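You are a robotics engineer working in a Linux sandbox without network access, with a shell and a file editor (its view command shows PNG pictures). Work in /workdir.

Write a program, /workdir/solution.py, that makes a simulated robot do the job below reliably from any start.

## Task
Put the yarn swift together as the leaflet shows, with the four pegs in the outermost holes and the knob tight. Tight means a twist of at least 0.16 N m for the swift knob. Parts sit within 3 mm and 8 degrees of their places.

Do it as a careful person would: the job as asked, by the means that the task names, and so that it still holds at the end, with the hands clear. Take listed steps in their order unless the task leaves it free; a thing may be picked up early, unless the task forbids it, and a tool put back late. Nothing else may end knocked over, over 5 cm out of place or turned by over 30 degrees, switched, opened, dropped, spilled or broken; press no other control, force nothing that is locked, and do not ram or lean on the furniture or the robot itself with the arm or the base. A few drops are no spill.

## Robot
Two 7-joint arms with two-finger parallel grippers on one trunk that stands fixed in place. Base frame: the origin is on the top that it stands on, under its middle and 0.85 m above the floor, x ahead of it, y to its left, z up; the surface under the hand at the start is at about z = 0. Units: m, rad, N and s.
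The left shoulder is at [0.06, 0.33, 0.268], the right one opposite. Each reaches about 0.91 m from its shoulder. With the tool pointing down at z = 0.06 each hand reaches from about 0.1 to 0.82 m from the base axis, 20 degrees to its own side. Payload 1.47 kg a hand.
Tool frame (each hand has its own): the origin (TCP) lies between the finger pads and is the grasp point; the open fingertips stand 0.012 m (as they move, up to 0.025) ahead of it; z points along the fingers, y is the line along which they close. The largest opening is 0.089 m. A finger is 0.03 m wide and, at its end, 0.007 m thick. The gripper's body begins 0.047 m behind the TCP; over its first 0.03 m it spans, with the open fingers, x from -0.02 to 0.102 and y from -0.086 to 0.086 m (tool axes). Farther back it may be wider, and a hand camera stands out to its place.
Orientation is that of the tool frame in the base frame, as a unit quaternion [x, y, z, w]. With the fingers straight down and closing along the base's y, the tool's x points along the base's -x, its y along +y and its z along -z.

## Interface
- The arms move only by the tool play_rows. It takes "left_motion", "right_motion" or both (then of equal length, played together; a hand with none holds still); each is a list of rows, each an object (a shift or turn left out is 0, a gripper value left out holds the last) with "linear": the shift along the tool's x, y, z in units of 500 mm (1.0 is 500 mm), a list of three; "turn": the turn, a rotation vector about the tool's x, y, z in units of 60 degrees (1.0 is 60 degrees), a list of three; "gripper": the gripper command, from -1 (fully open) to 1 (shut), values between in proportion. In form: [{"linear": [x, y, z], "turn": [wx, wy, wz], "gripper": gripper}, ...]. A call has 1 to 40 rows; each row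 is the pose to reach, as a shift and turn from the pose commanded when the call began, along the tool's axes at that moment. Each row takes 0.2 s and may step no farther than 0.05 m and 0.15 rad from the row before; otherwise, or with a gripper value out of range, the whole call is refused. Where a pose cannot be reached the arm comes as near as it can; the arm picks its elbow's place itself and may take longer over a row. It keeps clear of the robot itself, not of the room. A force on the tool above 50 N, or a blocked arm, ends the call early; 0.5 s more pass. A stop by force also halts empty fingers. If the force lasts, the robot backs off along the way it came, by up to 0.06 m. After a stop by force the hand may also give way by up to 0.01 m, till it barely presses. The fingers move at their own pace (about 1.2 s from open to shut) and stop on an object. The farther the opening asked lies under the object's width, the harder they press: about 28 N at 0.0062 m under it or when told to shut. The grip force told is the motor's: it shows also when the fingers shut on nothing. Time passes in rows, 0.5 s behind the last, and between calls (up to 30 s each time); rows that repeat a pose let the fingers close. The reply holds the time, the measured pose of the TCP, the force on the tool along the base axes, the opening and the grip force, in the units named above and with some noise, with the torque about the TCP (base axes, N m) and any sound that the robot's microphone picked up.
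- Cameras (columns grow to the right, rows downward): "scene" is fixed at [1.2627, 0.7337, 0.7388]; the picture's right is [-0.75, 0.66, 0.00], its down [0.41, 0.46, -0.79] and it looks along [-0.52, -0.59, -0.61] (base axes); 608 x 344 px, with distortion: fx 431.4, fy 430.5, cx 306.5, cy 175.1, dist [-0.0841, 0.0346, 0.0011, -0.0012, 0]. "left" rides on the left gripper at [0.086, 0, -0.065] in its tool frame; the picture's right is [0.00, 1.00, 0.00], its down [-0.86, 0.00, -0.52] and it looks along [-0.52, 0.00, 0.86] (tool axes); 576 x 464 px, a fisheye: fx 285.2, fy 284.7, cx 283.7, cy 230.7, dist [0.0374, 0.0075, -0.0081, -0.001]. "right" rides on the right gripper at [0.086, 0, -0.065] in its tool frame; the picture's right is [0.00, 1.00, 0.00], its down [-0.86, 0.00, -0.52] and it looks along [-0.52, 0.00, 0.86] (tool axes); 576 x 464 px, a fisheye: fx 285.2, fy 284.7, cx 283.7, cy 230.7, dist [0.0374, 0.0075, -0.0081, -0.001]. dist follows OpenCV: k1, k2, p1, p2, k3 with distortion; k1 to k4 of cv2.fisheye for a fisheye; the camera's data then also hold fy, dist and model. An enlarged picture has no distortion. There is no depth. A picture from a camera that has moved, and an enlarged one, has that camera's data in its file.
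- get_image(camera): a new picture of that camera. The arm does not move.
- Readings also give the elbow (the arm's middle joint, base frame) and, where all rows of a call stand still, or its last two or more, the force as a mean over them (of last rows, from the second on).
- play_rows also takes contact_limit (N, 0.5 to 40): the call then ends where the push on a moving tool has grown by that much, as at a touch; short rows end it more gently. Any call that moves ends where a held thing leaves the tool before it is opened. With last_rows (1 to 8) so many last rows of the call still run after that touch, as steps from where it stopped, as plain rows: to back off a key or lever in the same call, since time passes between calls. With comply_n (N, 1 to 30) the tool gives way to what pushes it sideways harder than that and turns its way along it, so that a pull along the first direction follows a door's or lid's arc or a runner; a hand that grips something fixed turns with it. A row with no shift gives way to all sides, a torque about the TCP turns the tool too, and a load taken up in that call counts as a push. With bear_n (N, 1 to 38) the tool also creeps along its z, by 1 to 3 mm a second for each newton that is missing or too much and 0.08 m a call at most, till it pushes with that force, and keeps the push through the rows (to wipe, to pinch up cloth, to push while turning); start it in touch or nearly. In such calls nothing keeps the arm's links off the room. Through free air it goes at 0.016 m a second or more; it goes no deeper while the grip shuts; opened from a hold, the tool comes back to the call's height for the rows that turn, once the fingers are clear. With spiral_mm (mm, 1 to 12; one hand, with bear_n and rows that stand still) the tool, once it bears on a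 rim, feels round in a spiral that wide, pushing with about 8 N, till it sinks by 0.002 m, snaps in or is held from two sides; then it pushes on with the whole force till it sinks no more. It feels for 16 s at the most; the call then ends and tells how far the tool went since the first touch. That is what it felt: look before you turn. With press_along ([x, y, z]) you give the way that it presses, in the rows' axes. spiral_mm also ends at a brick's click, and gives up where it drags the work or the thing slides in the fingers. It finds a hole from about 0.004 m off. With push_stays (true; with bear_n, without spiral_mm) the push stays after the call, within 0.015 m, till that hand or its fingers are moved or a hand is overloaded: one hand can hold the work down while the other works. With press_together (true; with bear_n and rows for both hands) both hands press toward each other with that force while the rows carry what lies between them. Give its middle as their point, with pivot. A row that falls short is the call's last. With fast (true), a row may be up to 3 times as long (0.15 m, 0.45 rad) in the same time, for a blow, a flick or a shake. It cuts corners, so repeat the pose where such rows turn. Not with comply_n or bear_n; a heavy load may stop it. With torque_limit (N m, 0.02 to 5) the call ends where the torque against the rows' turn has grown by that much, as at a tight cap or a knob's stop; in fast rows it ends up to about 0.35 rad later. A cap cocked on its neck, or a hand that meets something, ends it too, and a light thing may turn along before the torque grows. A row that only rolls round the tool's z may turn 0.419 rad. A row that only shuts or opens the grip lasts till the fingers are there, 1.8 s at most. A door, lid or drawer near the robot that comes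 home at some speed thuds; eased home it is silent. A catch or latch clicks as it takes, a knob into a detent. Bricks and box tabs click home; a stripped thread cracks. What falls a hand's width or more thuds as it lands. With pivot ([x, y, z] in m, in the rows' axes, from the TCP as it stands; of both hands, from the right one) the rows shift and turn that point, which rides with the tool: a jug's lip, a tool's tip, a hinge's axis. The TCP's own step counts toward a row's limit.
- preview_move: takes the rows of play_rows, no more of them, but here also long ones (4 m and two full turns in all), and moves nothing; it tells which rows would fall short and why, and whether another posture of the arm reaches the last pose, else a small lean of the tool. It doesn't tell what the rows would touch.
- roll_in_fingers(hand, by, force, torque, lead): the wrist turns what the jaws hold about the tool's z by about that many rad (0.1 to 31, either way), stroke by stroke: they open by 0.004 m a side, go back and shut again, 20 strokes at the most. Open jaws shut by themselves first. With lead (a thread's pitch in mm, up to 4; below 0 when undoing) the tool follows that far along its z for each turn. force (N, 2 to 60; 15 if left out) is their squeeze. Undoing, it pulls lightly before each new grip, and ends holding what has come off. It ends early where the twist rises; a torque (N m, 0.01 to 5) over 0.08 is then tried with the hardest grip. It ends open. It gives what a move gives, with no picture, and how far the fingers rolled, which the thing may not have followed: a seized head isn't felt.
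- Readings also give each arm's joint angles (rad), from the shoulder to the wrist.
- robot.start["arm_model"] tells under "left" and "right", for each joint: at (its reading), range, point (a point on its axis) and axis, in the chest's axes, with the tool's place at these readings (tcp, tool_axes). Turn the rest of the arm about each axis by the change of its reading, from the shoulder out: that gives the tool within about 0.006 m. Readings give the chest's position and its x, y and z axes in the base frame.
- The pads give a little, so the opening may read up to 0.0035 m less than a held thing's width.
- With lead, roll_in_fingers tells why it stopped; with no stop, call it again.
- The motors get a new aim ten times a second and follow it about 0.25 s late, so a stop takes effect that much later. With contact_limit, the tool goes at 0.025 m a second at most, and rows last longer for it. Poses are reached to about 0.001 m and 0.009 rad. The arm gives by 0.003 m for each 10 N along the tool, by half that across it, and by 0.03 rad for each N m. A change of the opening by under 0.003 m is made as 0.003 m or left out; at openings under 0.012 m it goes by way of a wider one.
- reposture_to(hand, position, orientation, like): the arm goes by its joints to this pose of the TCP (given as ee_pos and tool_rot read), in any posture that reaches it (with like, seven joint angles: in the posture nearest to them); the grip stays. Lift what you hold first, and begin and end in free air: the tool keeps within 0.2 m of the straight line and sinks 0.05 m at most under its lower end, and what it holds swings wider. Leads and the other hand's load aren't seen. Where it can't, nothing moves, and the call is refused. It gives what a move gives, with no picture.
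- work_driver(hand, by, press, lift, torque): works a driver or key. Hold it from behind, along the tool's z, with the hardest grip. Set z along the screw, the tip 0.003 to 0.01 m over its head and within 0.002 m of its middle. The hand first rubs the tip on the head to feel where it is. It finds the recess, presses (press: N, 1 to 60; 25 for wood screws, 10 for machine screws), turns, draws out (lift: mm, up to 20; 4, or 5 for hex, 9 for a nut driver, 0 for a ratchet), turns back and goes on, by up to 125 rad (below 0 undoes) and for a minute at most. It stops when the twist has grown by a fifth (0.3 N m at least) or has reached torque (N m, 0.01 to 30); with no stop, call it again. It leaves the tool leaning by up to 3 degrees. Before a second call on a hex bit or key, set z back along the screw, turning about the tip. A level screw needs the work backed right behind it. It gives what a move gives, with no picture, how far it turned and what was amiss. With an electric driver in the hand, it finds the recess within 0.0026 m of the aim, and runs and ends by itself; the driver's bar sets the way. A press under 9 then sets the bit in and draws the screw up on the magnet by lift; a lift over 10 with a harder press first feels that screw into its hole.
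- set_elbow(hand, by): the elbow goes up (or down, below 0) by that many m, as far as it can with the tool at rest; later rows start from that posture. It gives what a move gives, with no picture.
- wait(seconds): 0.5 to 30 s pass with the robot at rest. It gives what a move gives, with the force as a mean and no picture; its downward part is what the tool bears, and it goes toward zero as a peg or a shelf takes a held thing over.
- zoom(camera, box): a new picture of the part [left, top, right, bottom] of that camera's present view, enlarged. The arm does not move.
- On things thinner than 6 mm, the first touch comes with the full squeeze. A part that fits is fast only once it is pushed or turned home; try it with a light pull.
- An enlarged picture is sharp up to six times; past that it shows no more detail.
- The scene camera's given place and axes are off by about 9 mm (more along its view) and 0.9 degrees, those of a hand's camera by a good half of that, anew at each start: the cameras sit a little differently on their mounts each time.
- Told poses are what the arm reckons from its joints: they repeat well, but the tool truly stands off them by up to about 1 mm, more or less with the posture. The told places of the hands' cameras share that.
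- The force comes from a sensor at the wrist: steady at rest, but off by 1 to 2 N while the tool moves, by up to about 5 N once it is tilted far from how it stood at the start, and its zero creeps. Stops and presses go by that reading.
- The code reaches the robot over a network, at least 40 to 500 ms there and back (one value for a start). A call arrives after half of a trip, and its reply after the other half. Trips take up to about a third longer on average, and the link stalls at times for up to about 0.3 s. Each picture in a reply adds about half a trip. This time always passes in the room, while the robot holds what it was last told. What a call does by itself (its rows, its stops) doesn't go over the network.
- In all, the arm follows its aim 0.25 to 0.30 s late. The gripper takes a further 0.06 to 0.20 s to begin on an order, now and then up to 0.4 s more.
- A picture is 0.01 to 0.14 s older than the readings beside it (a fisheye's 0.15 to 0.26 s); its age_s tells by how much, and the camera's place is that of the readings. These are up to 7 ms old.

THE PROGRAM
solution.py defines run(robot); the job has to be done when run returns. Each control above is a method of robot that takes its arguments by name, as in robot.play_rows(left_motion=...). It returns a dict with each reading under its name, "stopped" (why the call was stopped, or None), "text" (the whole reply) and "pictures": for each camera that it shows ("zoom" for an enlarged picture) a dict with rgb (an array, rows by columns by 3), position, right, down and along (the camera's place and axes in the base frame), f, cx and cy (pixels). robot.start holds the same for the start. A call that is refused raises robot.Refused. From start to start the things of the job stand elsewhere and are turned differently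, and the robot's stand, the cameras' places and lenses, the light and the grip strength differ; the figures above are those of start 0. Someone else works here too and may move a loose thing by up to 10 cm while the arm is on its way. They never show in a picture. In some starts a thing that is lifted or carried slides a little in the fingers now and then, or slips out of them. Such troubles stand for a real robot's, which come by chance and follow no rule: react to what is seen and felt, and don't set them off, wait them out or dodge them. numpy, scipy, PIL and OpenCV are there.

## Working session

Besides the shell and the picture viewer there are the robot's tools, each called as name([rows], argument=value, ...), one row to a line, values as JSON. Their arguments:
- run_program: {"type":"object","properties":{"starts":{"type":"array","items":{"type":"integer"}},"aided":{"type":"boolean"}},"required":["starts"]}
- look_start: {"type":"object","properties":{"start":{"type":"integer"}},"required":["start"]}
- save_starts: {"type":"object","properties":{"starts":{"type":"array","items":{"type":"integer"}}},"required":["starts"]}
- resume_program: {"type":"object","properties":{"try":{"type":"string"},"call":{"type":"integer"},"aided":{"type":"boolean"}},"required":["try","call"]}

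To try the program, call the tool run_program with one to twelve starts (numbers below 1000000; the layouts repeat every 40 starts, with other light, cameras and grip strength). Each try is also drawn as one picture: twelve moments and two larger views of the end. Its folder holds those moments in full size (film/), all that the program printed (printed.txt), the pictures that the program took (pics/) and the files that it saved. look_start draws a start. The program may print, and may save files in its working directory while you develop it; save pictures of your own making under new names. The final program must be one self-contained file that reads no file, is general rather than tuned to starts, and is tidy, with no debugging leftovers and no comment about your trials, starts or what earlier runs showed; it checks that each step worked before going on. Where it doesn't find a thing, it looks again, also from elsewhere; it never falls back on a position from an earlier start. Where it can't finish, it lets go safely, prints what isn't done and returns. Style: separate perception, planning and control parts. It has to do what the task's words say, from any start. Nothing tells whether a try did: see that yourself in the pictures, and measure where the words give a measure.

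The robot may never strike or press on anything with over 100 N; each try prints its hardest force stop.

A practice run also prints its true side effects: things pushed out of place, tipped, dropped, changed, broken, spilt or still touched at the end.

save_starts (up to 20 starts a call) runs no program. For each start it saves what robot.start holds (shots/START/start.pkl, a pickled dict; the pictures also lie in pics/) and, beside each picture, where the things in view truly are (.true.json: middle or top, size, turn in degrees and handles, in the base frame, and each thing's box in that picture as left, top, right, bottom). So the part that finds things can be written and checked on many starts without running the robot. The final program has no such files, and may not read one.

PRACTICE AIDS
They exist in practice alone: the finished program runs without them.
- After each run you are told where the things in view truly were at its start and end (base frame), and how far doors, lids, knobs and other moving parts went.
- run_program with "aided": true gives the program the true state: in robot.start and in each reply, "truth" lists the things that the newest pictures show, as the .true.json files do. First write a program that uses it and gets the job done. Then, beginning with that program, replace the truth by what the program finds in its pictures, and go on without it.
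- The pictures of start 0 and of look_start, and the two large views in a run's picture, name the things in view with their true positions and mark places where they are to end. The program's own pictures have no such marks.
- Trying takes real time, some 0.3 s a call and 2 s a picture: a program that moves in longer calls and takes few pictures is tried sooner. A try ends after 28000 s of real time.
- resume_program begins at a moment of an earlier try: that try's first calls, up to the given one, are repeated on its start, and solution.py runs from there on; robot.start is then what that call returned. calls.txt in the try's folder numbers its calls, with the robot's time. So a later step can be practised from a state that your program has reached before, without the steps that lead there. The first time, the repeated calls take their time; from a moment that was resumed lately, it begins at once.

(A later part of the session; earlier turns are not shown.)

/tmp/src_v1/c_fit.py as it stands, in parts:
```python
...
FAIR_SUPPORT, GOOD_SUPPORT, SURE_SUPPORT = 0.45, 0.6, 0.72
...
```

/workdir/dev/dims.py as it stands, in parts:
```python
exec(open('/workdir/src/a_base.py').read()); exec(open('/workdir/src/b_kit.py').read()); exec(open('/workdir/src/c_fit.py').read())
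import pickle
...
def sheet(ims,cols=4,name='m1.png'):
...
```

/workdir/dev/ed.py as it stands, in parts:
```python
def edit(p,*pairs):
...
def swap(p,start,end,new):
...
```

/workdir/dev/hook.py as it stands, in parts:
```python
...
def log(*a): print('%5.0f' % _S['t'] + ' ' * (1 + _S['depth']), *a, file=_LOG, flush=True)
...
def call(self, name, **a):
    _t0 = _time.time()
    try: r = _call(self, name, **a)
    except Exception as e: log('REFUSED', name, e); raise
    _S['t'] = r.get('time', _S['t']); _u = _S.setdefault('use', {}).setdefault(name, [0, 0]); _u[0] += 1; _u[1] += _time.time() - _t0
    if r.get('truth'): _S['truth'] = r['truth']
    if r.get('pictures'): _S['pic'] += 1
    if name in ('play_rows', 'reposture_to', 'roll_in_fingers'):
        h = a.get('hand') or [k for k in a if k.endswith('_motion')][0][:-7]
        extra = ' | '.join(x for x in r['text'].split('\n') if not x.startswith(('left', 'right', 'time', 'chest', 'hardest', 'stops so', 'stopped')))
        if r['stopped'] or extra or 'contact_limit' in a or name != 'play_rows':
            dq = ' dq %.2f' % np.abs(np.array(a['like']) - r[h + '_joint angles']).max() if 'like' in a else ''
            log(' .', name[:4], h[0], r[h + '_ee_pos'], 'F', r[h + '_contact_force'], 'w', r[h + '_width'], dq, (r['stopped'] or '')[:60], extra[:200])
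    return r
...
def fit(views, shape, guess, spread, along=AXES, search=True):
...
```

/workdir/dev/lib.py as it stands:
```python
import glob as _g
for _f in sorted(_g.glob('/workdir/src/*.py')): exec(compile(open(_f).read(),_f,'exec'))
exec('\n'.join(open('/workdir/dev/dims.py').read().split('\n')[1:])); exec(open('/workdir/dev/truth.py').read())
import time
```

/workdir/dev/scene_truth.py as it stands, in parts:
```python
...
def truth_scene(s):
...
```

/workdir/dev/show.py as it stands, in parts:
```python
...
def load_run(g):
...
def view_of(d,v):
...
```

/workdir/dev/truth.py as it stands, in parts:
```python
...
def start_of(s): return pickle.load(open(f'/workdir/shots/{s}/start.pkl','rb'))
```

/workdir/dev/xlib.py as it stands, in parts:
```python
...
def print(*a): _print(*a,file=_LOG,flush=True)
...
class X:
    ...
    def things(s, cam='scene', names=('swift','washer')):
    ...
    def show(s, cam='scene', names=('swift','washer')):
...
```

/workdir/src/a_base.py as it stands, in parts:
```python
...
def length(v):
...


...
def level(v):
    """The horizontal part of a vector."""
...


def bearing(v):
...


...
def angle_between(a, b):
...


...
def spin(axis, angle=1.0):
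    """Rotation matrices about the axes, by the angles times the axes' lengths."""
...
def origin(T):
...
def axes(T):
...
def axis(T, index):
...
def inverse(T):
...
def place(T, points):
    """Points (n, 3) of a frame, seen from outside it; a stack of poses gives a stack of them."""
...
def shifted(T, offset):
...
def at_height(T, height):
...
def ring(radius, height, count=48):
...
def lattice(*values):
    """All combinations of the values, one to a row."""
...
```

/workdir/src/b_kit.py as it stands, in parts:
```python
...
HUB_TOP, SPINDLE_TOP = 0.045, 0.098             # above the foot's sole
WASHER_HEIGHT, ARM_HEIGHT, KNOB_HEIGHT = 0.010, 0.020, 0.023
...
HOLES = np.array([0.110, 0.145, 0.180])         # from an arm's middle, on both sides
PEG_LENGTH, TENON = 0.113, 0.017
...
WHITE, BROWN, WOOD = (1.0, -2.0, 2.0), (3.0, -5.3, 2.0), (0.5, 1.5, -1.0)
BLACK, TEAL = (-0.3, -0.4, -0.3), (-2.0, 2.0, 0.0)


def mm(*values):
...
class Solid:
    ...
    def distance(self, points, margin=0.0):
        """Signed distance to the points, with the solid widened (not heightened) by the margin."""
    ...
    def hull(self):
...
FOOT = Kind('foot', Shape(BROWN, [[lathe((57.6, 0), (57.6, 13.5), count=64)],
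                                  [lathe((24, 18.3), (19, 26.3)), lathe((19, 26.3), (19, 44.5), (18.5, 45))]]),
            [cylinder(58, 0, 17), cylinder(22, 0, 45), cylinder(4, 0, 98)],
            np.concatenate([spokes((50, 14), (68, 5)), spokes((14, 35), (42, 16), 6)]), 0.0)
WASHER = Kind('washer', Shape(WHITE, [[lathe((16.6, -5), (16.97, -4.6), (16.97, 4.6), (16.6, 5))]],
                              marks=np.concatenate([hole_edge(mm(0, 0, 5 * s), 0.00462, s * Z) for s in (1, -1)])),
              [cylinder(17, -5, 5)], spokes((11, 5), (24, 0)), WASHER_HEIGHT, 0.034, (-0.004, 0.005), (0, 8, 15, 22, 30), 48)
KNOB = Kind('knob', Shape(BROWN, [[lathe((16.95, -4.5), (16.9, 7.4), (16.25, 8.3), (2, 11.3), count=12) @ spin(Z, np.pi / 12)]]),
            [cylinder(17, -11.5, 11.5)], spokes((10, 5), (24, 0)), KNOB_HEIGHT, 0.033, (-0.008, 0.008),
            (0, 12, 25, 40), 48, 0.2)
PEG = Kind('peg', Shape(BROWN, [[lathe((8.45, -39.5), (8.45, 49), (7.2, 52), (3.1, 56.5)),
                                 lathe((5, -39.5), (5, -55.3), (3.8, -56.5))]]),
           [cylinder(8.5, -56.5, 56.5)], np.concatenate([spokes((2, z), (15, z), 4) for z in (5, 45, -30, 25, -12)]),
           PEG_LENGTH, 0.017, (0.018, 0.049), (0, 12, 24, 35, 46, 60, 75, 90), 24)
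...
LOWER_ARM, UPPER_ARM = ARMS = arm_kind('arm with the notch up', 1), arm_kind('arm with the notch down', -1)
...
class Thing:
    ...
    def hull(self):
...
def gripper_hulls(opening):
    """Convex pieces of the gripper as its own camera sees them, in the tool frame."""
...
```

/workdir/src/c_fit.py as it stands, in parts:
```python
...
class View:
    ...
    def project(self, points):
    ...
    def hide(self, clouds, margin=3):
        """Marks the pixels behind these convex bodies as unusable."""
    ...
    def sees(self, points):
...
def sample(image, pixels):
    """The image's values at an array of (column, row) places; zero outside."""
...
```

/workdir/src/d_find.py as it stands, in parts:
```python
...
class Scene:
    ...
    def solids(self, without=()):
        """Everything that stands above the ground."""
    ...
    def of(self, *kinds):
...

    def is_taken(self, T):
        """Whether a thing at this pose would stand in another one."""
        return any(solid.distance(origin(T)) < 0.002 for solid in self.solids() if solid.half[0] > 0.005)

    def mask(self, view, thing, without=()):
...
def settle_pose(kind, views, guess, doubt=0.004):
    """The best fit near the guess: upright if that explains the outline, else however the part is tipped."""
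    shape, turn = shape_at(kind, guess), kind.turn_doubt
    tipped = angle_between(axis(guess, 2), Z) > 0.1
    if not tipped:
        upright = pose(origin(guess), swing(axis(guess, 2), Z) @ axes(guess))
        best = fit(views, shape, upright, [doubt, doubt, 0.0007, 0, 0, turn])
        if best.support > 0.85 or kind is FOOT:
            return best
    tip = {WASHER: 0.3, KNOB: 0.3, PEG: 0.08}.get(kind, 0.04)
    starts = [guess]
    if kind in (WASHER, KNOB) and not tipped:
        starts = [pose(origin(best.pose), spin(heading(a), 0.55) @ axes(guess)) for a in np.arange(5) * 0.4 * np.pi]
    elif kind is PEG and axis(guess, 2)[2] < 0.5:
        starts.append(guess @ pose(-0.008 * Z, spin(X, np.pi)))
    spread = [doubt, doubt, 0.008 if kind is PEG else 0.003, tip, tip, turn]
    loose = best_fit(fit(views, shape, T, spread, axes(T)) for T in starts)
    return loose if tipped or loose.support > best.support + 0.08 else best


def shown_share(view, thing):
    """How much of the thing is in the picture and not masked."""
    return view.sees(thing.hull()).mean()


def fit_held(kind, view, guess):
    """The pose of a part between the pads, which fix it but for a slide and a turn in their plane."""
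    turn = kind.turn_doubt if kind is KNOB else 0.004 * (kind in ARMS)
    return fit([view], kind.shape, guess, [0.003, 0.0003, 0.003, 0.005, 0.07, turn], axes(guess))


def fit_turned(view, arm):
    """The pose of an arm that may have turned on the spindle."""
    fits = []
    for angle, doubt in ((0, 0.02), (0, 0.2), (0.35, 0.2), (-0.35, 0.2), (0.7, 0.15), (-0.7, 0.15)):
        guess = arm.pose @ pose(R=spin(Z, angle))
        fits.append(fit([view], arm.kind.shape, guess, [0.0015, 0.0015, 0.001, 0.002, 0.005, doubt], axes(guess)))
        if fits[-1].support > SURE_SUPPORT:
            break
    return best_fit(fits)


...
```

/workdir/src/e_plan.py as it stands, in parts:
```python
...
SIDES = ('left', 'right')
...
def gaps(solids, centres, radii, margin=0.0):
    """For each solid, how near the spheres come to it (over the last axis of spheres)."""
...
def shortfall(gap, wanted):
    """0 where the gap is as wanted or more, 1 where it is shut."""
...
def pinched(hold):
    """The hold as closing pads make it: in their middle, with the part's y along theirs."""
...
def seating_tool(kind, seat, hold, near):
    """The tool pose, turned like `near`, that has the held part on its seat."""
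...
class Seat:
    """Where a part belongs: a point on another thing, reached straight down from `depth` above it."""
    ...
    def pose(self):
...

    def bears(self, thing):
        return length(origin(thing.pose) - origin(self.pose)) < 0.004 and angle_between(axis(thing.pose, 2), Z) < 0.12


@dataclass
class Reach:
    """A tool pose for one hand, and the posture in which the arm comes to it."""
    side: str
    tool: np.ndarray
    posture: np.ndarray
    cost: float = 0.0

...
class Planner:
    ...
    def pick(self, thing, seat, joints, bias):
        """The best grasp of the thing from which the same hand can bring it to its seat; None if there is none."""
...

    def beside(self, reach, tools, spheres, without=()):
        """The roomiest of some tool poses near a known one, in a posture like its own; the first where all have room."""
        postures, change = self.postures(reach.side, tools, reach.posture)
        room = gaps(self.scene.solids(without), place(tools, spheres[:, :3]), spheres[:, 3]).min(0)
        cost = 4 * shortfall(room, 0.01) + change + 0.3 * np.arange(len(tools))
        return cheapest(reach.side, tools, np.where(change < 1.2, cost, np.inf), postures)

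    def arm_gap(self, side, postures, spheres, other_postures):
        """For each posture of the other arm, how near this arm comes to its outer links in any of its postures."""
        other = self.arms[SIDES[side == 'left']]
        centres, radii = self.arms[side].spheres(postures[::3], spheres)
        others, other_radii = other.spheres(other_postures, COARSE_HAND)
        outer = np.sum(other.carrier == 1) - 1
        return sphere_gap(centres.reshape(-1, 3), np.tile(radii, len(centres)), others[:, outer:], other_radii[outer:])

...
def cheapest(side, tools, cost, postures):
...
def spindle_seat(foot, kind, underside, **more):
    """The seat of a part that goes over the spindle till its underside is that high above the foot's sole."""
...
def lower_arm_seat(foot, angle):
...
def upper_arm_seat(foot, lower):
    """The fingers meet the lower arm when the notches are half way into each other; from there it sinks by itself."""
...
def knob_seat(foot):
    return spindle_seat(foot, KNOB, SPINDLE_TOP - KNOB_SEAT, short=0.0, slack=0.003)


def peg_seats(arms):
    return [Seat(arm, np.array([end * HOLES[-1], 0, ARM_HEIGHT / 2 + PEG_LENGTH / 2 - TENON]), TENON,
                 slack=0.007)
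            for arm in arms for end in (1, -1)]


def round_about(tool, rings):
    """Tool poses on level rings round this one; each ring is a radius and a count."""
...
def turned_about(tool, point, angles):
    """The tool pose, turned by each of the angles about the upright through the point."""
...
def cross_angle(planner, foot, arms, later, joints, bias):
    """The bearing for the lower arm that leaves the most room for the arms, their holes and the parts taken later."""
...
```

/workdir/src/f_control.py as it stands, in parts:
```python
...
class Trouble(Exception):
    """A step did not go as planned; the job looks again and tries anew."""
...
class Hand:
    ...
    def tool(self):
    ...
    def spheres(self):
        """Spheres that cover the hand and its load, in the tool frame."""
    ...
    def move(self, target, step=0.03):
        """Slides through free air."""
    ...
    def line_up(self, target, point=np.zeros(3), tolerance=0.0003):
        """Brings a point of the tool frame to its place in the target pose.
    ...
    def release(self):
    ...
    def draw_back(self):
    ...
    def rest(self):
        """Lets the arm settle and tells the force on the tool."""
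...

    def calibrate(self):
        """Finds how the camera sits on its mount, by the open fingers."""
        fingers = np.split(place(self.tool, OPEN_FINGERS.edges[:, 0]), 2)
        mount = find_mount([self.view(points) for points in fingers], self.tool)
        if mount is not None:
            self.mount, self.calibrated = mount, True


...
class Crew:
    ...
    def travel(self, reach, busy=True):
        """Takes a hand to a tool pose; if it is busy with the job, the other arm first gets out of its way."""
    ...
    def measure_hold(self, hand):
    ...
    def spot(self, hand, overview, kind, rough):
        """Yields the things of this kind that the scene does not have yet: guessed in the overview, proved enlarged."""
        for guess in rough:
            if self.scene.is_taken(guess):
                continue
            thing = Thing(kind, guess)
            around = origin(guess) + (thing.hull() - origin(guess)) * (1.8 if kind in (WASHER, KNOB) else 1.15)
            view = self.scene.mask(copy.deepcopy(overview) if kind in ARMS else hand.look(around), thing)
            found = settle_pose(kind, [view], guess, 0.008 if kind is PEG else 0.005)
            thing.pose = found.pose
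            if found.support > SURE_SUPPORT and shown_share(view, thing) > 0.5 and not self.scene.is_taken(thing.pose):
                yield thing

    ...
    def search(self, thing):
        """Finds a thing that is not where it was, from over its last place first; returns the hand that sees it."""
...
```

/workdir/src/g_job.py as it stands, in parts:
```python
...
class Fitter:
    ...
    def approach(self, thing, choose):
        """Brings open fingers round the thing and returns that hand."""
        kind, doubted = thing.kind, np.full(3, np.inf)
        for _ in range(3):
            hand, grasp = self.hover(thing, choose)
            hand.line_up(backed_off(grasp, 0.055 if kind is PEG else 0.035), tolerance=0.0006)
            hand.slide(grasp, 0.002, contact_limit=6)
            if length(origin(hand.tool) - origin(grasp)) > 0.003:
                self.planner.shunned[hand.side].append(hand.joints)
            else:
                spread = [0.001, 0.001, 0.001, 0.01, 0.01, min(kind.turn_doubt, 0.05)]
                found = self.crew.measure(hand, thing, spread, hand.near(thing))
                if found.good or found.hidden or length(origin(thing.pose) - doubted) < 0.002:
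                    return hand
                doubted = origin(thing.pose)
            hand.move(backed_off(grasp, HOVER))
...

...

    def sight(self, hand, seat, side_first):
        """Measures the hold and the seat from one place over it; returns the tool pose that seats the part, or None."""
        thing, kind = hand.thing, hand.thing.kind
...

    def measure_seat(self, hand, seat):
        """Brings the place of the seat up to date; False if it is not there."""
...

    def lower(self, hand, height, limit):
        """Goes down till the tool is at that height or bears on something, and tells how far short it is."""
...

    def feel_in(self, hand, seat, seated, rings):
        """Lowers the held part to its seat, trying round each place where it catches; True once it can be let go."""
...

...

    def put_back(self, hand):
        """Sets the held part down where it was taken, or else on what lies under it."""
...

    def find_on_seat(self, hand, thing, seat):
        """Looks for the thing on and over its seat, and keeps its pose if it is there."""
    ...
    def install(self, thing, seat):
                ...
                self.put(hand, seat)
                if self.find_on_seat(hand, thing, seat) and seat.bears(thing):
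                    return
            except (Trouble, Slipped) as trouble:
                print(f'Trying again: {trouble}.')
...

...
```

```bash
cd /workdir && cat > /tmp/t23.py <<'E'
exec(open('/workdir/dev/show.py').read().split("if __name__")[0])
import re,os
K={'washer':WASHER,'knob':KNOB,'speg':PEG,'foot':FOOT,LOWER_ARM.name:LOWER_ARM,UPPER_ARM.name:UPPER_ARM}
for d in sorted(glob.glob('/workdir/runs/01[5-8]_*')):
    if not os.path.exists(d+'/fits.pkl'): continue
    F=pickle.load(open(d+'/fits.pkl','rb')); err={}
    for l in open(d+'/log.txt'):
        m=re.search(r' f(\d+) .*err \[(.*)\]',l)
        if m: err[int(m[1])]=length(np.array(m[2].split(),float))
    out={}
    for i,f in enumerate(F):
        if f['name'] in K and f['support']>.75 and err.get(i,99)<3 and len(out.get(f['name'][:6],[]))<5:
            w=view_of(d,f['views'][0]); p=place(f['pose'],K[f['name']].probes[:,0]); s=w.sees(p)
            if s.sum()>3:
                r,g,b=np.median(sample(w.log,w.project(p[s])),0); out.setdefault(f['name'][:6],[]).append((r-g,g-b,g))
    print(d[-11:],' '.join('%s rg %.2f..%.2f gb %.2f..%.2f g %.1f..%.1f |'%(k[:4],*np.array([np.min(v,0),np.max(v,0)]).T.ravel()) for k,v in sorted(out.items()) if k in('washer','knob','speg')))
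E
python3 /tmp/t23.py; grep -l Slipped runs/*/log.txt; grep -B3 -h 'left the tool' runs/*/log.txt | cut -c1-150 | grep -E 'left the|hold|route|f[0-9]' | head -40
```

```text
/016_start0 knob rg 0.34..0.34 gb 0.33..0.33 g 4.5..4.5 | speg rg 0.32..0.41 gb 0.30..0.41 g 4.2..4.6 | wash rg 0.00..0.07 gb 0.07..0.10 g 5.4..5.6 |
/017_start0 knob rg 0.35..0.35 gb 0.29..0.29 g 4.5..4.5 | speg rg 0.32..0.41 gb 0.28..0.42 g 4.2..4.6 | wash rg 0.00..0.09 gb 0.06..0.15 g 4.7..5.6 |
/017_start3 knob rg 0.22..0.34 gb 0.23..0.29 g 3.9..4.7 | speg rg 0.34..0.42 gb 0.30..0.42 g 4.0..4.2 | wash rg 0.02..0.05 gb 0.06..0.06 g 5.5..5.5 |
/018_start0 knob rg 0.37..0.45 gb 0.29..0.37 g 4.2..4.6 | speg rg 0.31..0.41 gb 0.29..0.42 g 4.1..4.6 | wash rg 0.00..0.10 gb 0.08..0.13 g 4.9..5.6 |
/018_start2 knob rg 0.26..0.35 gb 0.14..0.30 g 4.2..4.8 | speg rg 0.31..0.41 gb 0.27..0.39 g 4.1..4.5 | wash rg 0.00..0.00 gb 0.00..0.00 g 5.6..5.6 |
018_start25 knob rg 0.28..0.34 gb 0.22..0.29 g 4.4..4.7 | speg rg 0.34..0.42 gb 0.31..0.42 g 4.1..4.5 | wash rg -0.00..0.08 gb 0.00..0.13 g 5.2..5.6 |
018_start28 knob rg 0.32..0.39 gb 0.25..0.38 g 3.9..4.6 | speg rg 0.33..0.40 gb 0.33..0.44 g 4.0..4.4 | wash rg 0.00..0.08 gb 0.09..0.12 g 4.9..5.6 |
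/018_start4 knob rg 0.28..0.32 gb 0.21..0.44 g 4.2..4.6 | speg rg 0.31..0.41 gb 0.34..0.47 g 3.8..4.2 | wash rg 0.02..0.06 gb 0.07..0.13 g 5.2..5.4 |
/018_start8 speg rg 0.29..0.38 gb 0.22..0.37 g 4.1..4.3 | wash rg -0.01..0.00 gb 0.00..0.02 g 5.5..5.6 |
runs/018_start4/log.txt
  111    f28 p28 e notch up sup 0.98 (749.6 282.2 19.1) yaw -179.9 tilt 0.0 d [-0.7  0.   0.3] err [-0.4  0.2  0.1]
  120    . play l [0.7496, 0.2816, 0.0631] F [0.2, 0.0, 0.2] w 0.0  stopped in row 3 (left hand): the held thing left the tool;  
  300    measure_hold -> hold [ 0.57 -0.79 15.8 ] pitch 0.2
  300    route -> cost 3.9 z 0.36/0.36 to (319 -308 169) yaw -187 lean 0
  302     . play l [0.19, -0.2338, 0.2193] F [-0.5, -0.4, 0.9] w 0.0  stopped in row 6 (left hand): the held thing left the tool;  heard: thud
  330     f64 p52 e notch up sup 1.00 (190.9 -235.5 18.7) yaw -45.0 tilt 0.1 d [-0.1 -0.  -0.6] err [ 0.9 -0.5 -0.3]
  333     . play l [0.1904, -0.2353, 0.0651] F [-0.2, -0.2, 0.3] w 0.0  stopped in row 3 (left hand): the held thing left the tool;  
```

```bash
cd /workdir && cat > /tmp/e30.py <<'E'
exec(open('/workdir/dev/ed.py').read())
edit('src/b_kit.py',
("BLACK, TEAL = (-0.3, -0.4, -0.3), (-2.0, 2.0, 0.0)\n", "BLACK, TEAL = (-0.3, -0.4, -0.3), (-2.0, 2.0, 0.0)\nREDNESS = {WHITE: (-0.07, 0.16), WOOD: (0.0, 0.35), BROWN: (0.16, 0.8)}     # the range of log red over green\n"),
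("(0, 8, 15, 22, 30), 48)", "(0, 8, 15, 22, 32, 45), 48)"))
edit('src/d_find.py',
('''    def is_taken(self, T):
        """Whether a thing at this pose would stand in another one."""
        return any(solid.distance(origin(T)) < 0.002 for solid in self.solids() if solid.half[0] > 0.005)
''','''    def is_taken(self, thing):
        """Whether the thing would stand in another one."""
        room = max(thing.kind.solids[0].half.min() - 0.005, 0.002)
        return any(solid.distance(origin(thing.pose)) < room for solid in self.solids() if solid.half[0] > 0.005)
'''),
('''        best = fit(views, shape, upright, [doubt, doubt, 0.0007, 0, 0, turn])
        if best.support > 0.85 or kind is FOOT:
''','''        best = fit(views, shape, upright, [doubt, doubt, 0 if kind is PEG else 0.0007, 0, 0, turn])
        if best.support > {FOOT: -1, PEG: SURE_SUPPORT}.get(kind, 0.85):
'''),
('''def shown_share(view, thing):
    """How much of the thing is in the picture and not masked."""
    return view.sees(thing.hull()).mean()
''','''def shows(view, thing):
    """Whether most of the thing is in the picture, and in its own colour."""
    points = place(thing.pose, thing.kind.probes[:, 0])
    if view.sees(thing.hull()).mean() < 0.5 or not view.sees(points).any():
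        return False
    red, green, _ = np.median(sample(view.log, view.project(points[view.sees(points)])), axis=0)
    low, high = REDNESS[thing.kind.shape.tone]
    return low < red - green < high
'''))
swap('src/d_find.py','def fit_held(','def fit_turned(','''def fit_held(kind, view, guess):
    """The pose of a part between the pads, which fix it but for a slide and a turn in their plane."""
    turn = kind.turn_doubt if kind is KNOB else 0.004 * (kind in ARMS)
    stayed = fit([view], kind.shape, guess, [0.001, 0.0003, 0.001, 0.005, 0.03, turn], axes(guess), search=False)
    slid = fit([view], kind.shape, guess, [0.004, 0.0003, 0.004, 0.005, 0.08, turn], axes(guess))
    return slid if slid.support > stayed.support + 0.03 else stayed


''')
edit('src/e_plan.py',
('''    def bears(self, thing):
        return length(origin(thing.pose) - origin(self.pose)) < 0.004 and angle_between(axis(thing.pose, 2), Z) < 0.12
''','''    def bears(self, thing):
        offset = origin(thing.pose) - origin(self.pose)
        return length(level(offset)) < 0.004 and offset[2] < 0.004 and angle_between(axis(thing.pose, 2), Z) < 0.12

    def landmarks(self):
        """Points of the base by which a picture tells where the seat is."""
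        if self.base.kind not in ARMS:
            return place(self.base.pose, np.concatenate([ring(0.058, 0.013, 24), ring(0.019, HUB_TOP, 12)]))
        hole = self.offset * X + ARM_HEIGHT / 2 * Z
        return place(self.base.pose, hole + np.concatenate([ring(radius, 0.0, 12) for radius in (0.006, 0.016, 0.035)]))
'''),
("short=0.0, slack=0.003)","short=-0.002, slack=0.004)"),
('''    return [Seat(arm, np.array([end * HOLES[-1], 0, ARM_HEIGHT / 2 + PEG_LENGTH / 2 - TENON]), TENON,
                 slack=0.007)
            for arm in arms for end in (1, -1)]''','''    height = ARM_HEIGHT / 2 + PEG_LENGTH / 2 - TENON
    return [Seat(arm, end * HOLES[-1] * X + height * Z, TENON, slack=0.007) for arm in arms for end in (1, -1)]'''))
swap('src/e_plan.py','    def beside(','    def arm_gap(','''    def lookout(self, reach, thing, seat, lens, spheres, avoid):
        """A place over the seat, near the reach and away from those to avoid, from which the camera sees the seat.

        The lens is a view in the tool frame that has the gripper and its load masked.
        """
        steps = mm(0, 12, -12, 25, -25, 50, -50, 75, -75)
        offsets = lattice(steps, steps, seat.depth + mm(14, 35)) @ spin(Z, bearing(axis(reach.tool, 1))).T
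        ways = shifted(reach.tool, offsets[:, None] - np.linspace(0, 1, 4)[:, None] * level(offsets)[:, None])
        tools = ways[:, 0]
        room = gaps(self.scene.solids([thing]), place(ways, spheres[:, :3]), spheres[:, 3]).min((0, 2))
        shown = lens.sees(place(inverse(tools), seat.landmarks())).mean(1)
        postures, change = self.postures(reach.side, tools, reach.posture)
        cost = 6 * shortfall(room, 0.01) + 8 * shortfall(shown, 0.8) + change + 25 * length(offsets)
        for place_before in avoid:
            cost += 4 * shortfall(length(origin(tools) - place_before), 0.04)
        return cheapest(reach.side, tools, np.where((change < 1.2) & (room > 0), cost, np.inf), postures)

''')
edit('src/f_control.py',
('''    def calibrate(self):''','''    def field_of_view(self):
        """A view in the tool frame, masked where the gripper and its load hide the room."""
        view = copy.deepcopy(self.lens)
        view.pose = self.mount
        return view.hide(gripper_hulls(self.opening) + [Thing(self.thing.kind, self.hold).hull()])

    def calibrate(self):'''),
('''            if self.scene.is_taken(guess):
                continue
            thing = Thing(kind, guess)
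''','''            thing = Thing(kind, guess)
            if self.scene.is_taken(thing):
                continue
'''),
("found.support > SURE_SUPPORT and shown_share(view, thing) > 0.5 and not self.scene.is_taken(thing.pose)","found.support > SURE_SUPPORT and shows(view, thing) and not self.scene.is_taken(thing)"))
swap('src/g_job.py','    def sight(','    def measure_seat(','''    def sight(self, hand, seat, places):
        """Measures the hold and the seat from a new place over it; returns the tool pose that seats the part, or None."""
        thing, kind = hand.thing, hand.thing.kind
        reach = self.planner.put(thing, seat, hand.side, hand.joints, hand.hold)
        if reach is None:
            raise Trouble(f'the {kind.name} cannot be brought to its place as it is held')
        self.crew.travel(self.planner.lookout(reach, thing, seat, hand.field_of_view(), hand.spheres(), places))
        places.append(origin(hand.tool))
        hand.rest()
        self.crew.measure_hold(hand)
        return seating_tool(kind, seat, hand.hold, hand.tool) if self.measure_seat(hand, seat) else None

''')
swap('src/g_job.py','    def feel_in(','    def put_back(','''    def feel_in(self, hand, seat, tries, clear):
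        """Lowers the held part from that far over each of the tool poses in turn; True once it can be let go."""
        kind = hand.thing.kind
        tip = origin(hand.hold @ pose(-kind.height / 2 * Z))
        for trial in tries:
            hand.line_up(shifted(trial, (clear + 0.004) * Z), tip)
            hand.rest()
            short = self.lower(hand, trial[2, 3] + seat.short, 3.0 if kind is PEG else 7.0)
            if short < seat.slack:
                return True
            if short + seat.short < clear - 0.009:      # on the spindle, but caught on the way down
                wiggles = round_about(trial, [(0.0008, 6)])
                if seat.across:
                    wiggles += turned_about(trial, origin(seat.pose), [0.02, -0.02, 0.045, -0.045])
                hand.move(shifted(hand.tool, 0.004 * Z), 0.005)
                if self.feel_in(hand, seat, wiggles, short + seat.short):
                    return True
            hand.move(at_height(hand.tool, trial[2, 3] + clear + 0.004), 0.005)
        return False

    def put(self, hand, seat):
        """Sets the held part on its seat, trying ever farther round it; then lets go and draws back."""
        thing, places = hand.thing, []
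        for rings in ([(0.0016, 2)], [(0.0016, 6)], [(0.0016, 6), (0.003, 10)]):
            seated = self.sight(hand, seat, places)
            if seated is None:
                continue
            hand.move(at_height(seated, hand.tool[2, 3]))
            if self.feel_in(hand, seat, [seated, *round_about(seated, rings)], seat.depth):
                hand.release()
                thing.pose = pose(origin(seat.pose), axes(seated @ hand.hold))
                hand.draw_back()
                return
            hand.move(shifted(hand.tool, 0.006 * Z))
        raise Trouble(f'the {thing.kind.name} did not go in')

''')
edit('src/g_job.py',
('''                if self.find_on_seat(hand, thing, seat) and seat.bears(thing):
                    return''','''                if self.find_on_seat(hand, thing, seat) and seat.bears(thing):
                    thing.pose = at_height(thing.pose, seat.pose[2, 3])
                    return'''),
("spread = [0.001, 0.001, 0.001, 0.01, 0.01, min(kind.turn_doubt, 0.05)]","spread = [0.001, 0.001, 0.0003 if kind is PEG else 0.001, 0.01, 0.01, min(kind.turn_doubt, 0.05)]"))
E
python3 /tmp/e30.py && cat > /tmp/t24.py <<'E'
exec(open('/workdir/dev/scene_truth.py').read())
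for s in (0,4):
    st=start_of(s); sc=truth_scene(s); P=Planner(st,sc); J={h:np.array(st[h+'_joint angles']) for h in SIDES}; bias={'left':0,'right':3}
    class L: robot=type('R',(),dict(start=st)); readings=st
    foot=sc.things[0]; arms=sc.of(LOWER_ARM)+sc.of(UPPER_ARM); W=sorted(sc.of(WASHER),key=lambda t:length(origin(t.pose)-origin(foot.pose)))
    a=cross_angle(P,foot,arms,W[1:]+sc.of(KNOB)+sc.of(PEG),J,bias)
    def do(t,g):
        r=P.pick(t,g,J,bias); h=Hand(L,r.side); h.thing=t; h.hold=pinched(inverse(r.tool)@t.pose); L.readings=dict(st); L.readings[r.side+'_width']=t.kind.width
        p=P.put(t,g,r.side,r.posture,h.hold); pl=[]; out=''
        for i in range(3):
            t0=time.time(); lens=h.field_of_view(); k=P.lookout(p,t,g,lens,h.spheres(),pl); pl.append(origin(k.tool))
            out+=' %s shown %.2f'%(((origin(k.tool)-origin(p.tool))@spin(Z,bearing(axis(p.tool,1)))*1000).round().astype(int),lens.sees(place(inverse(k.tool),g.landmarks())).mean())
        print('%-8s'%t.kind.name[-8:],'lean %3.0f'%np.degrees(np.arcsin(axis(p.tool,0)[2])),out,'%.1fs'%(time.time()-t0)); t.pose=g.pose
    do(W[0],spindle_seat(foot,WASHER,HUB_TOP)); do(arms[0],lower_arm_seat(foot,a)); do(arms[1],upper_arm_seat(foot,arms[0]))
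    do(W[1],spindle_seat(foot,WASHER,.075)); do(sc.of(KNOB)[0],knob_seat(foot))
    S=P.arms['left'].shoulder
    for t,g in zip(sorted(sc.of(PEG),key=lambda t:-length(origin(t.pose)-S)),sorted(peg_seats(arms),key=lambda g:-length(origin(g.pose)-S))): do(t,g)
E
python3 /tmp/t24.py
```

```text
washer   lean  22  [ 12 -25  67] shown 0.83 [-25 -12  67] shown 0.78 [ 50 -12  67] shown 0.78 0.1s
notch up lean   0  [75  0 78] shown 0.75 [-75 -12  78] shown 0.75 [ 75 -50  78] shown 0.75 0.1s
tch down lean   0  [75  0 57] shown 0.81 [-75  12  57] shown 0.81 [ 75 -50  57] shown 0.81 0.1s
washer   lean   0  [ 0  0 37] shown 0.92 [  0 -50  37] shown 1.00 [ 25 -25  58] shown 1.00 0.1s
knob     lean   0  [ 0  0 19] shown 0.92 [ 25 -25  40] shown 1.00 [-50   0  19] shown 1.00 0.1s
peg      lean  35  [  0 -25  31] shown 0.83 [-50   0  31] shown 0.81 [ 50 -12  31] shown 0.89 0.1s
peg      lean  24  [-12 -12  31] shown 0.81 [ 25 -25  31] shown 0.94 [50 12 31] shown 0.83 0.1s
peg      lean   0  [  0 -12  31] shown 0.89 [-25  25  31] shown 0.78 [25 25 31] shown 0.78 0.1s
peg      lean   0  [  0 -12  31] shown 0.89 [-25  25  31] shown 0.78 [25 25 31] shown 0.78 0.1s
washer   lean   0  [ 0  0 67] shown 0.94 [ 50 -12  67] shown 1.00 [-50  12  67] shown 0.92 0.1s
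notch up lean   0  [ 75 -12  78] shown 0.78 [-75  12  78] shown 0.78 [ 75 -50  78] shown 0.78 0.1s
tch down lean -15  [-75   0  57] shown 0.78 [ 75 -25  57] shown 0.78 [-75  50  57] shown 0.78 0.1s
washer   lean -32  [ 0  0 37] shown 1.00 [50 12 37] shown 1.00 [-50 -12  37] shown 0.92 0.1s
knob     lean   0  [ 0  0 19] shown 0.97 [25 25 40] shown 0.92 [-25 -25  40] shown 1.00 0.1s
peg      lean   0  [  0 -12  31] shown 0.89 [-25  25  31] shown 0.78 [25 12 52] shown 0.86 0.1s
peg      lean -24  [-12   0  31] shown 0.86 [ 25 -25  31] shown 0.97 [25 25 31] shown 0.81 0.0s
peg      lean -24  [-12   0  31] shown 0.86 [25 12 31] shown 0.86 [ 12 -25  52] shown 1.00 0.1s
peg      lean -12  [  0 -12  31] shown 0.92 [25 25 31] shown 0.81 [-25  25  31] shown 0.81 0.1s
```

```bash
cd /workdir && for r in 018_start2 018_start28 018_start4; do echo $r; grep -B3 -E 'lower -> short ([4-9]|[1-9][0-9])\.' runs/$r/log.txt | grep -E 'play|short' | cut -c1-130 | head -14; done; grep -A28 'install === knob' runs/018_start4/log.txt | grep -E 'play|short|knob|foot' | cut -c1-140 | head -14
```

```text
018_start2
018_start28
018_start4
   67      . play l [0.3353, -0.238, 0.1341] F [0.4, 0.3, 1.0] w 0.0336  stopped in row 13 (left hand): the force on the tool chan
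   69      . play l [0.3353, -0.2379, 0.1341] F [0.1, 0.3, 0.8] w 0.0336  stopped in row 6 (left hand): the force on the tool chan
   69    lower -> short 47.3
   78      . play l [0.338, -0.2372, 0.1339] F [0.0, 0.0, 0.4] w 0.0336  stopped in row 14 (left hand): the force on the tool chan
   79      . play l [0.3366, -0.2373, 0.1336] F [-0.2, 0.1, 0.7] w 0.0336  stopped in row 6 (left hand): the force on the tool cha
   79    lower -> short 46.8
   91      . play l [0.3341, -0.2379, 0.132] F [-0.3, -0.1, 1.0] w 0.0336  stopped in row 15 (left hand): the force on the tool ch
   93      . play l [0.3341, -0.2381, 0.132] F [0.0, 0.1, 1.2] w 0.0336  stopped in row 6 (left hand): the force on the tool chang
   93    lower -> short 45.2
  105      . play l [0.3343, -0.2386, 0.1318] F [-0.2, 0.4, 1.0] w 0.0336  stopped in row 9 (left hand): the force on the tool cha
  107      . play l [0.3342, -0.2383, 0.1318] F [0.1, 0.1, 1.0] w 0.0336  stopped in row 6 (left hand): the force on the tool chan
  107    lower -> short 45.0
  119      . play l [0.3342, -0.2378, 0.1318] F [0.0, 0.2, 1.2] w 0.0336  stopped in row 9 (left hand): the force on the tool chan
  120      . play l [0.3342, -0.2377, 0.1318] F [0.1, 0.2, 0.9] w 0.0336  stopped in row 6 (left hand): the force on the tool chan
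  531  install === knob (381.7 -329.1 20.2) yaw -11.0 tilt 0.0
  540      f99 p75 knob sup 0.99 (383.4 -327.8 19.7) yaw -11.0 tilt 0.0 d [ 1.7  1.4 -0.5] err [ 2.4  1.2 -1.3]
  546     . play r [0.3881, -0.3319, 0.0362] F [0.0, 0.0, -0.3] w 0.0456   
  546     f100 p76 knob sup 0.81 (383.3 -327.9 19.6) yaw -11.2 tilt 0.4 d [-0.1 -0.1 -0.1] err [ 2.3  1.1 -1.4]
  550      f101 p77 knob sup 0.46 (380.7 -323.2 45.2) yaw 136.6 tilt 6.3 d [-2.8  4.  -4.1] err [-2.3  3.8 -4.8]
  556      f102 p78 knob sup 0.64 (326.9 -235.5 131.9) yaw 169.3 tilt 6.3 d [-1.1  1.5 -0.6] err [-2.1  1.5 -3.1]
  556     f103 p79 foot sup 0.90 (329.7 -236.9 8.6) yaw 0.0 tilt 0.0 d [ 2.3 -0.5  0.4] err [ 2.7  1.1 -0.4]
  568      . play r [0.3347, -0.2397, 0.1333] F [-2.0, -0.6, 4.7] w 0.0336   
  569      . play r [0.3351, -0.2396, 0.1333] F [-2.9, -1.3, 6.9] w 0.0336   
  569    lower -> short 1.7
  574     f104 p80 knob sup 0.09 (329.0 -235.1 121.5) yaw 138.8 tilt 1.1 d [-0.7  1.7  7.8] err [-46.  108.9 100.5]
  580     f105 p81 knob sup 0.19 (329.6 -236.9 112.8) yaw 1.6 tilt 0.1 d [-0.1 -0.  -0.8] err [-45.4 107.1  91.8]
  580   search knob
  583     f106 p83 knob sup 0.28 (299.0 -260.1 37.1) yaw -6.3 tilt 0.0 d [ 2.9  4.5 -0. ] err [-76.   83.9  16.1]
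```

```bash
cd /workdir && grep -A70 'install === knob' runs/018_start4/log.txt | grep -E 'knob sup 0\.[6-9]' | cut -c1-130; python3 - <<'E'
exec(open('/workdir/dev/show.py').read().split("if __name__")[0])
d,F=load_run('018_start4')
ids=[i for i in range(99,len(F)) if F[i]['name']=='knob' and F[i]['support']>.6][:8]
print(ids)
sheet([cv2.resize(view_of(d,F[i]['views'][0]).rgb.astype('u1'),(350,350)) for i in ids],4)
E
```

```text
  540      f99 p75 knob sup 0.99 (383.4 -327.8 19.7) yaw -11.0 tilt 0.0 d [ 1.7  1.4 -0.5] err [ 2.4  1.2 -1.3]
  546     f100 p76 knob sup 0.81 (383.3 -327.9 19.6) yaw -11.2 tilt 0.4 d [-0.1 -0.1 -0.1] err [ 2.3  1.1 -1.4]
  556      f102 p78 knob sup 0.64 (326.9 -235.5 131.9) yaw 169.3 tilt 6.3 d [-1.1  1.5 -0.6] err [-2.1  1.5 -3.1]
[99, 100, 102, 194, 210, 211, 241, 247]
```

View /workdir/m1.png

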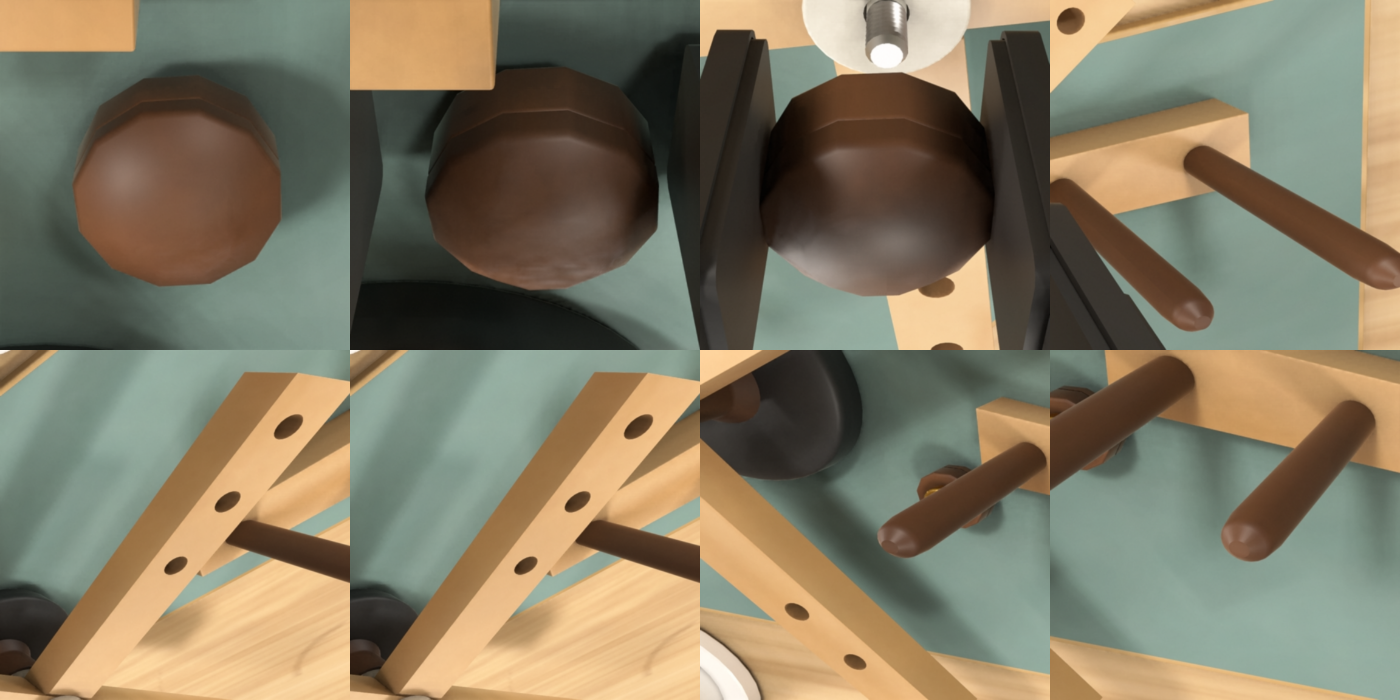

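```bash
cd /workdir && python3 - <<'E'
exec(open('/workdir/dev/show.py').read().split("if __name__")[0])
d,F=load_run('018_start4')
ids=[i for i in range(250,len(F)) if F[i]['name']=='knob' and F[i]['support']>.55]
seen=set(); ids=[i for i in ids if not (F[i]['views'][0]['index'] in seen or seen.add(F[i]['views'][0]['index']))]
print([(i,round(F[i]['support'],2),(origin(F[i]['pose'])*1000).round()) for i in ids])
ids=[i for i in ids if F[i]['support']>.6][:8]
sheet([cv2.resize(view_of(d,F[i]['views'][0]).rgb.astype('u1'),(350,350)) for i in ids],4)
E
```

```text
[(250, np.float64(0.93), array([ 377., -341.,   20.])), (275, np.float64(0.93), array([ 377., -345.,   20.])), (276, np.float64(0.99), array([ 377., -341.,   19.])), (277, np.float64(0.82), array([ 377., -341.,   19.])), (278, np.float64(0.56), array([ 373., -342.,   48.])), (286, np.float64(0.57), array([ 186., -100.,   46.])), (335, np.float64(0.57), array([ 223., -139.,   42.])), (353, np.float64(0.62), array([ 422., -307.,   20.])), (360, np.float64(0.73), array([ 338., -252.,   37.])), (375, np.float64(0.57), array([ 234., -283.,   21.])), (394, np.float64(0.76), array([ 495., -392.,   38.])), (432, np.float64(0.81), array([ 408., -414.,   18.])), (438, np.float64(0.84), array([ 336., -343.,   19.])), (442, np.float64(0.91), array([ 377., -338.,   23.])), (448, np.float64(0.71), array([280., -18.,  10.])), (472, np.float64(0.73), array([ 338., -256.,   38.]))]
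```

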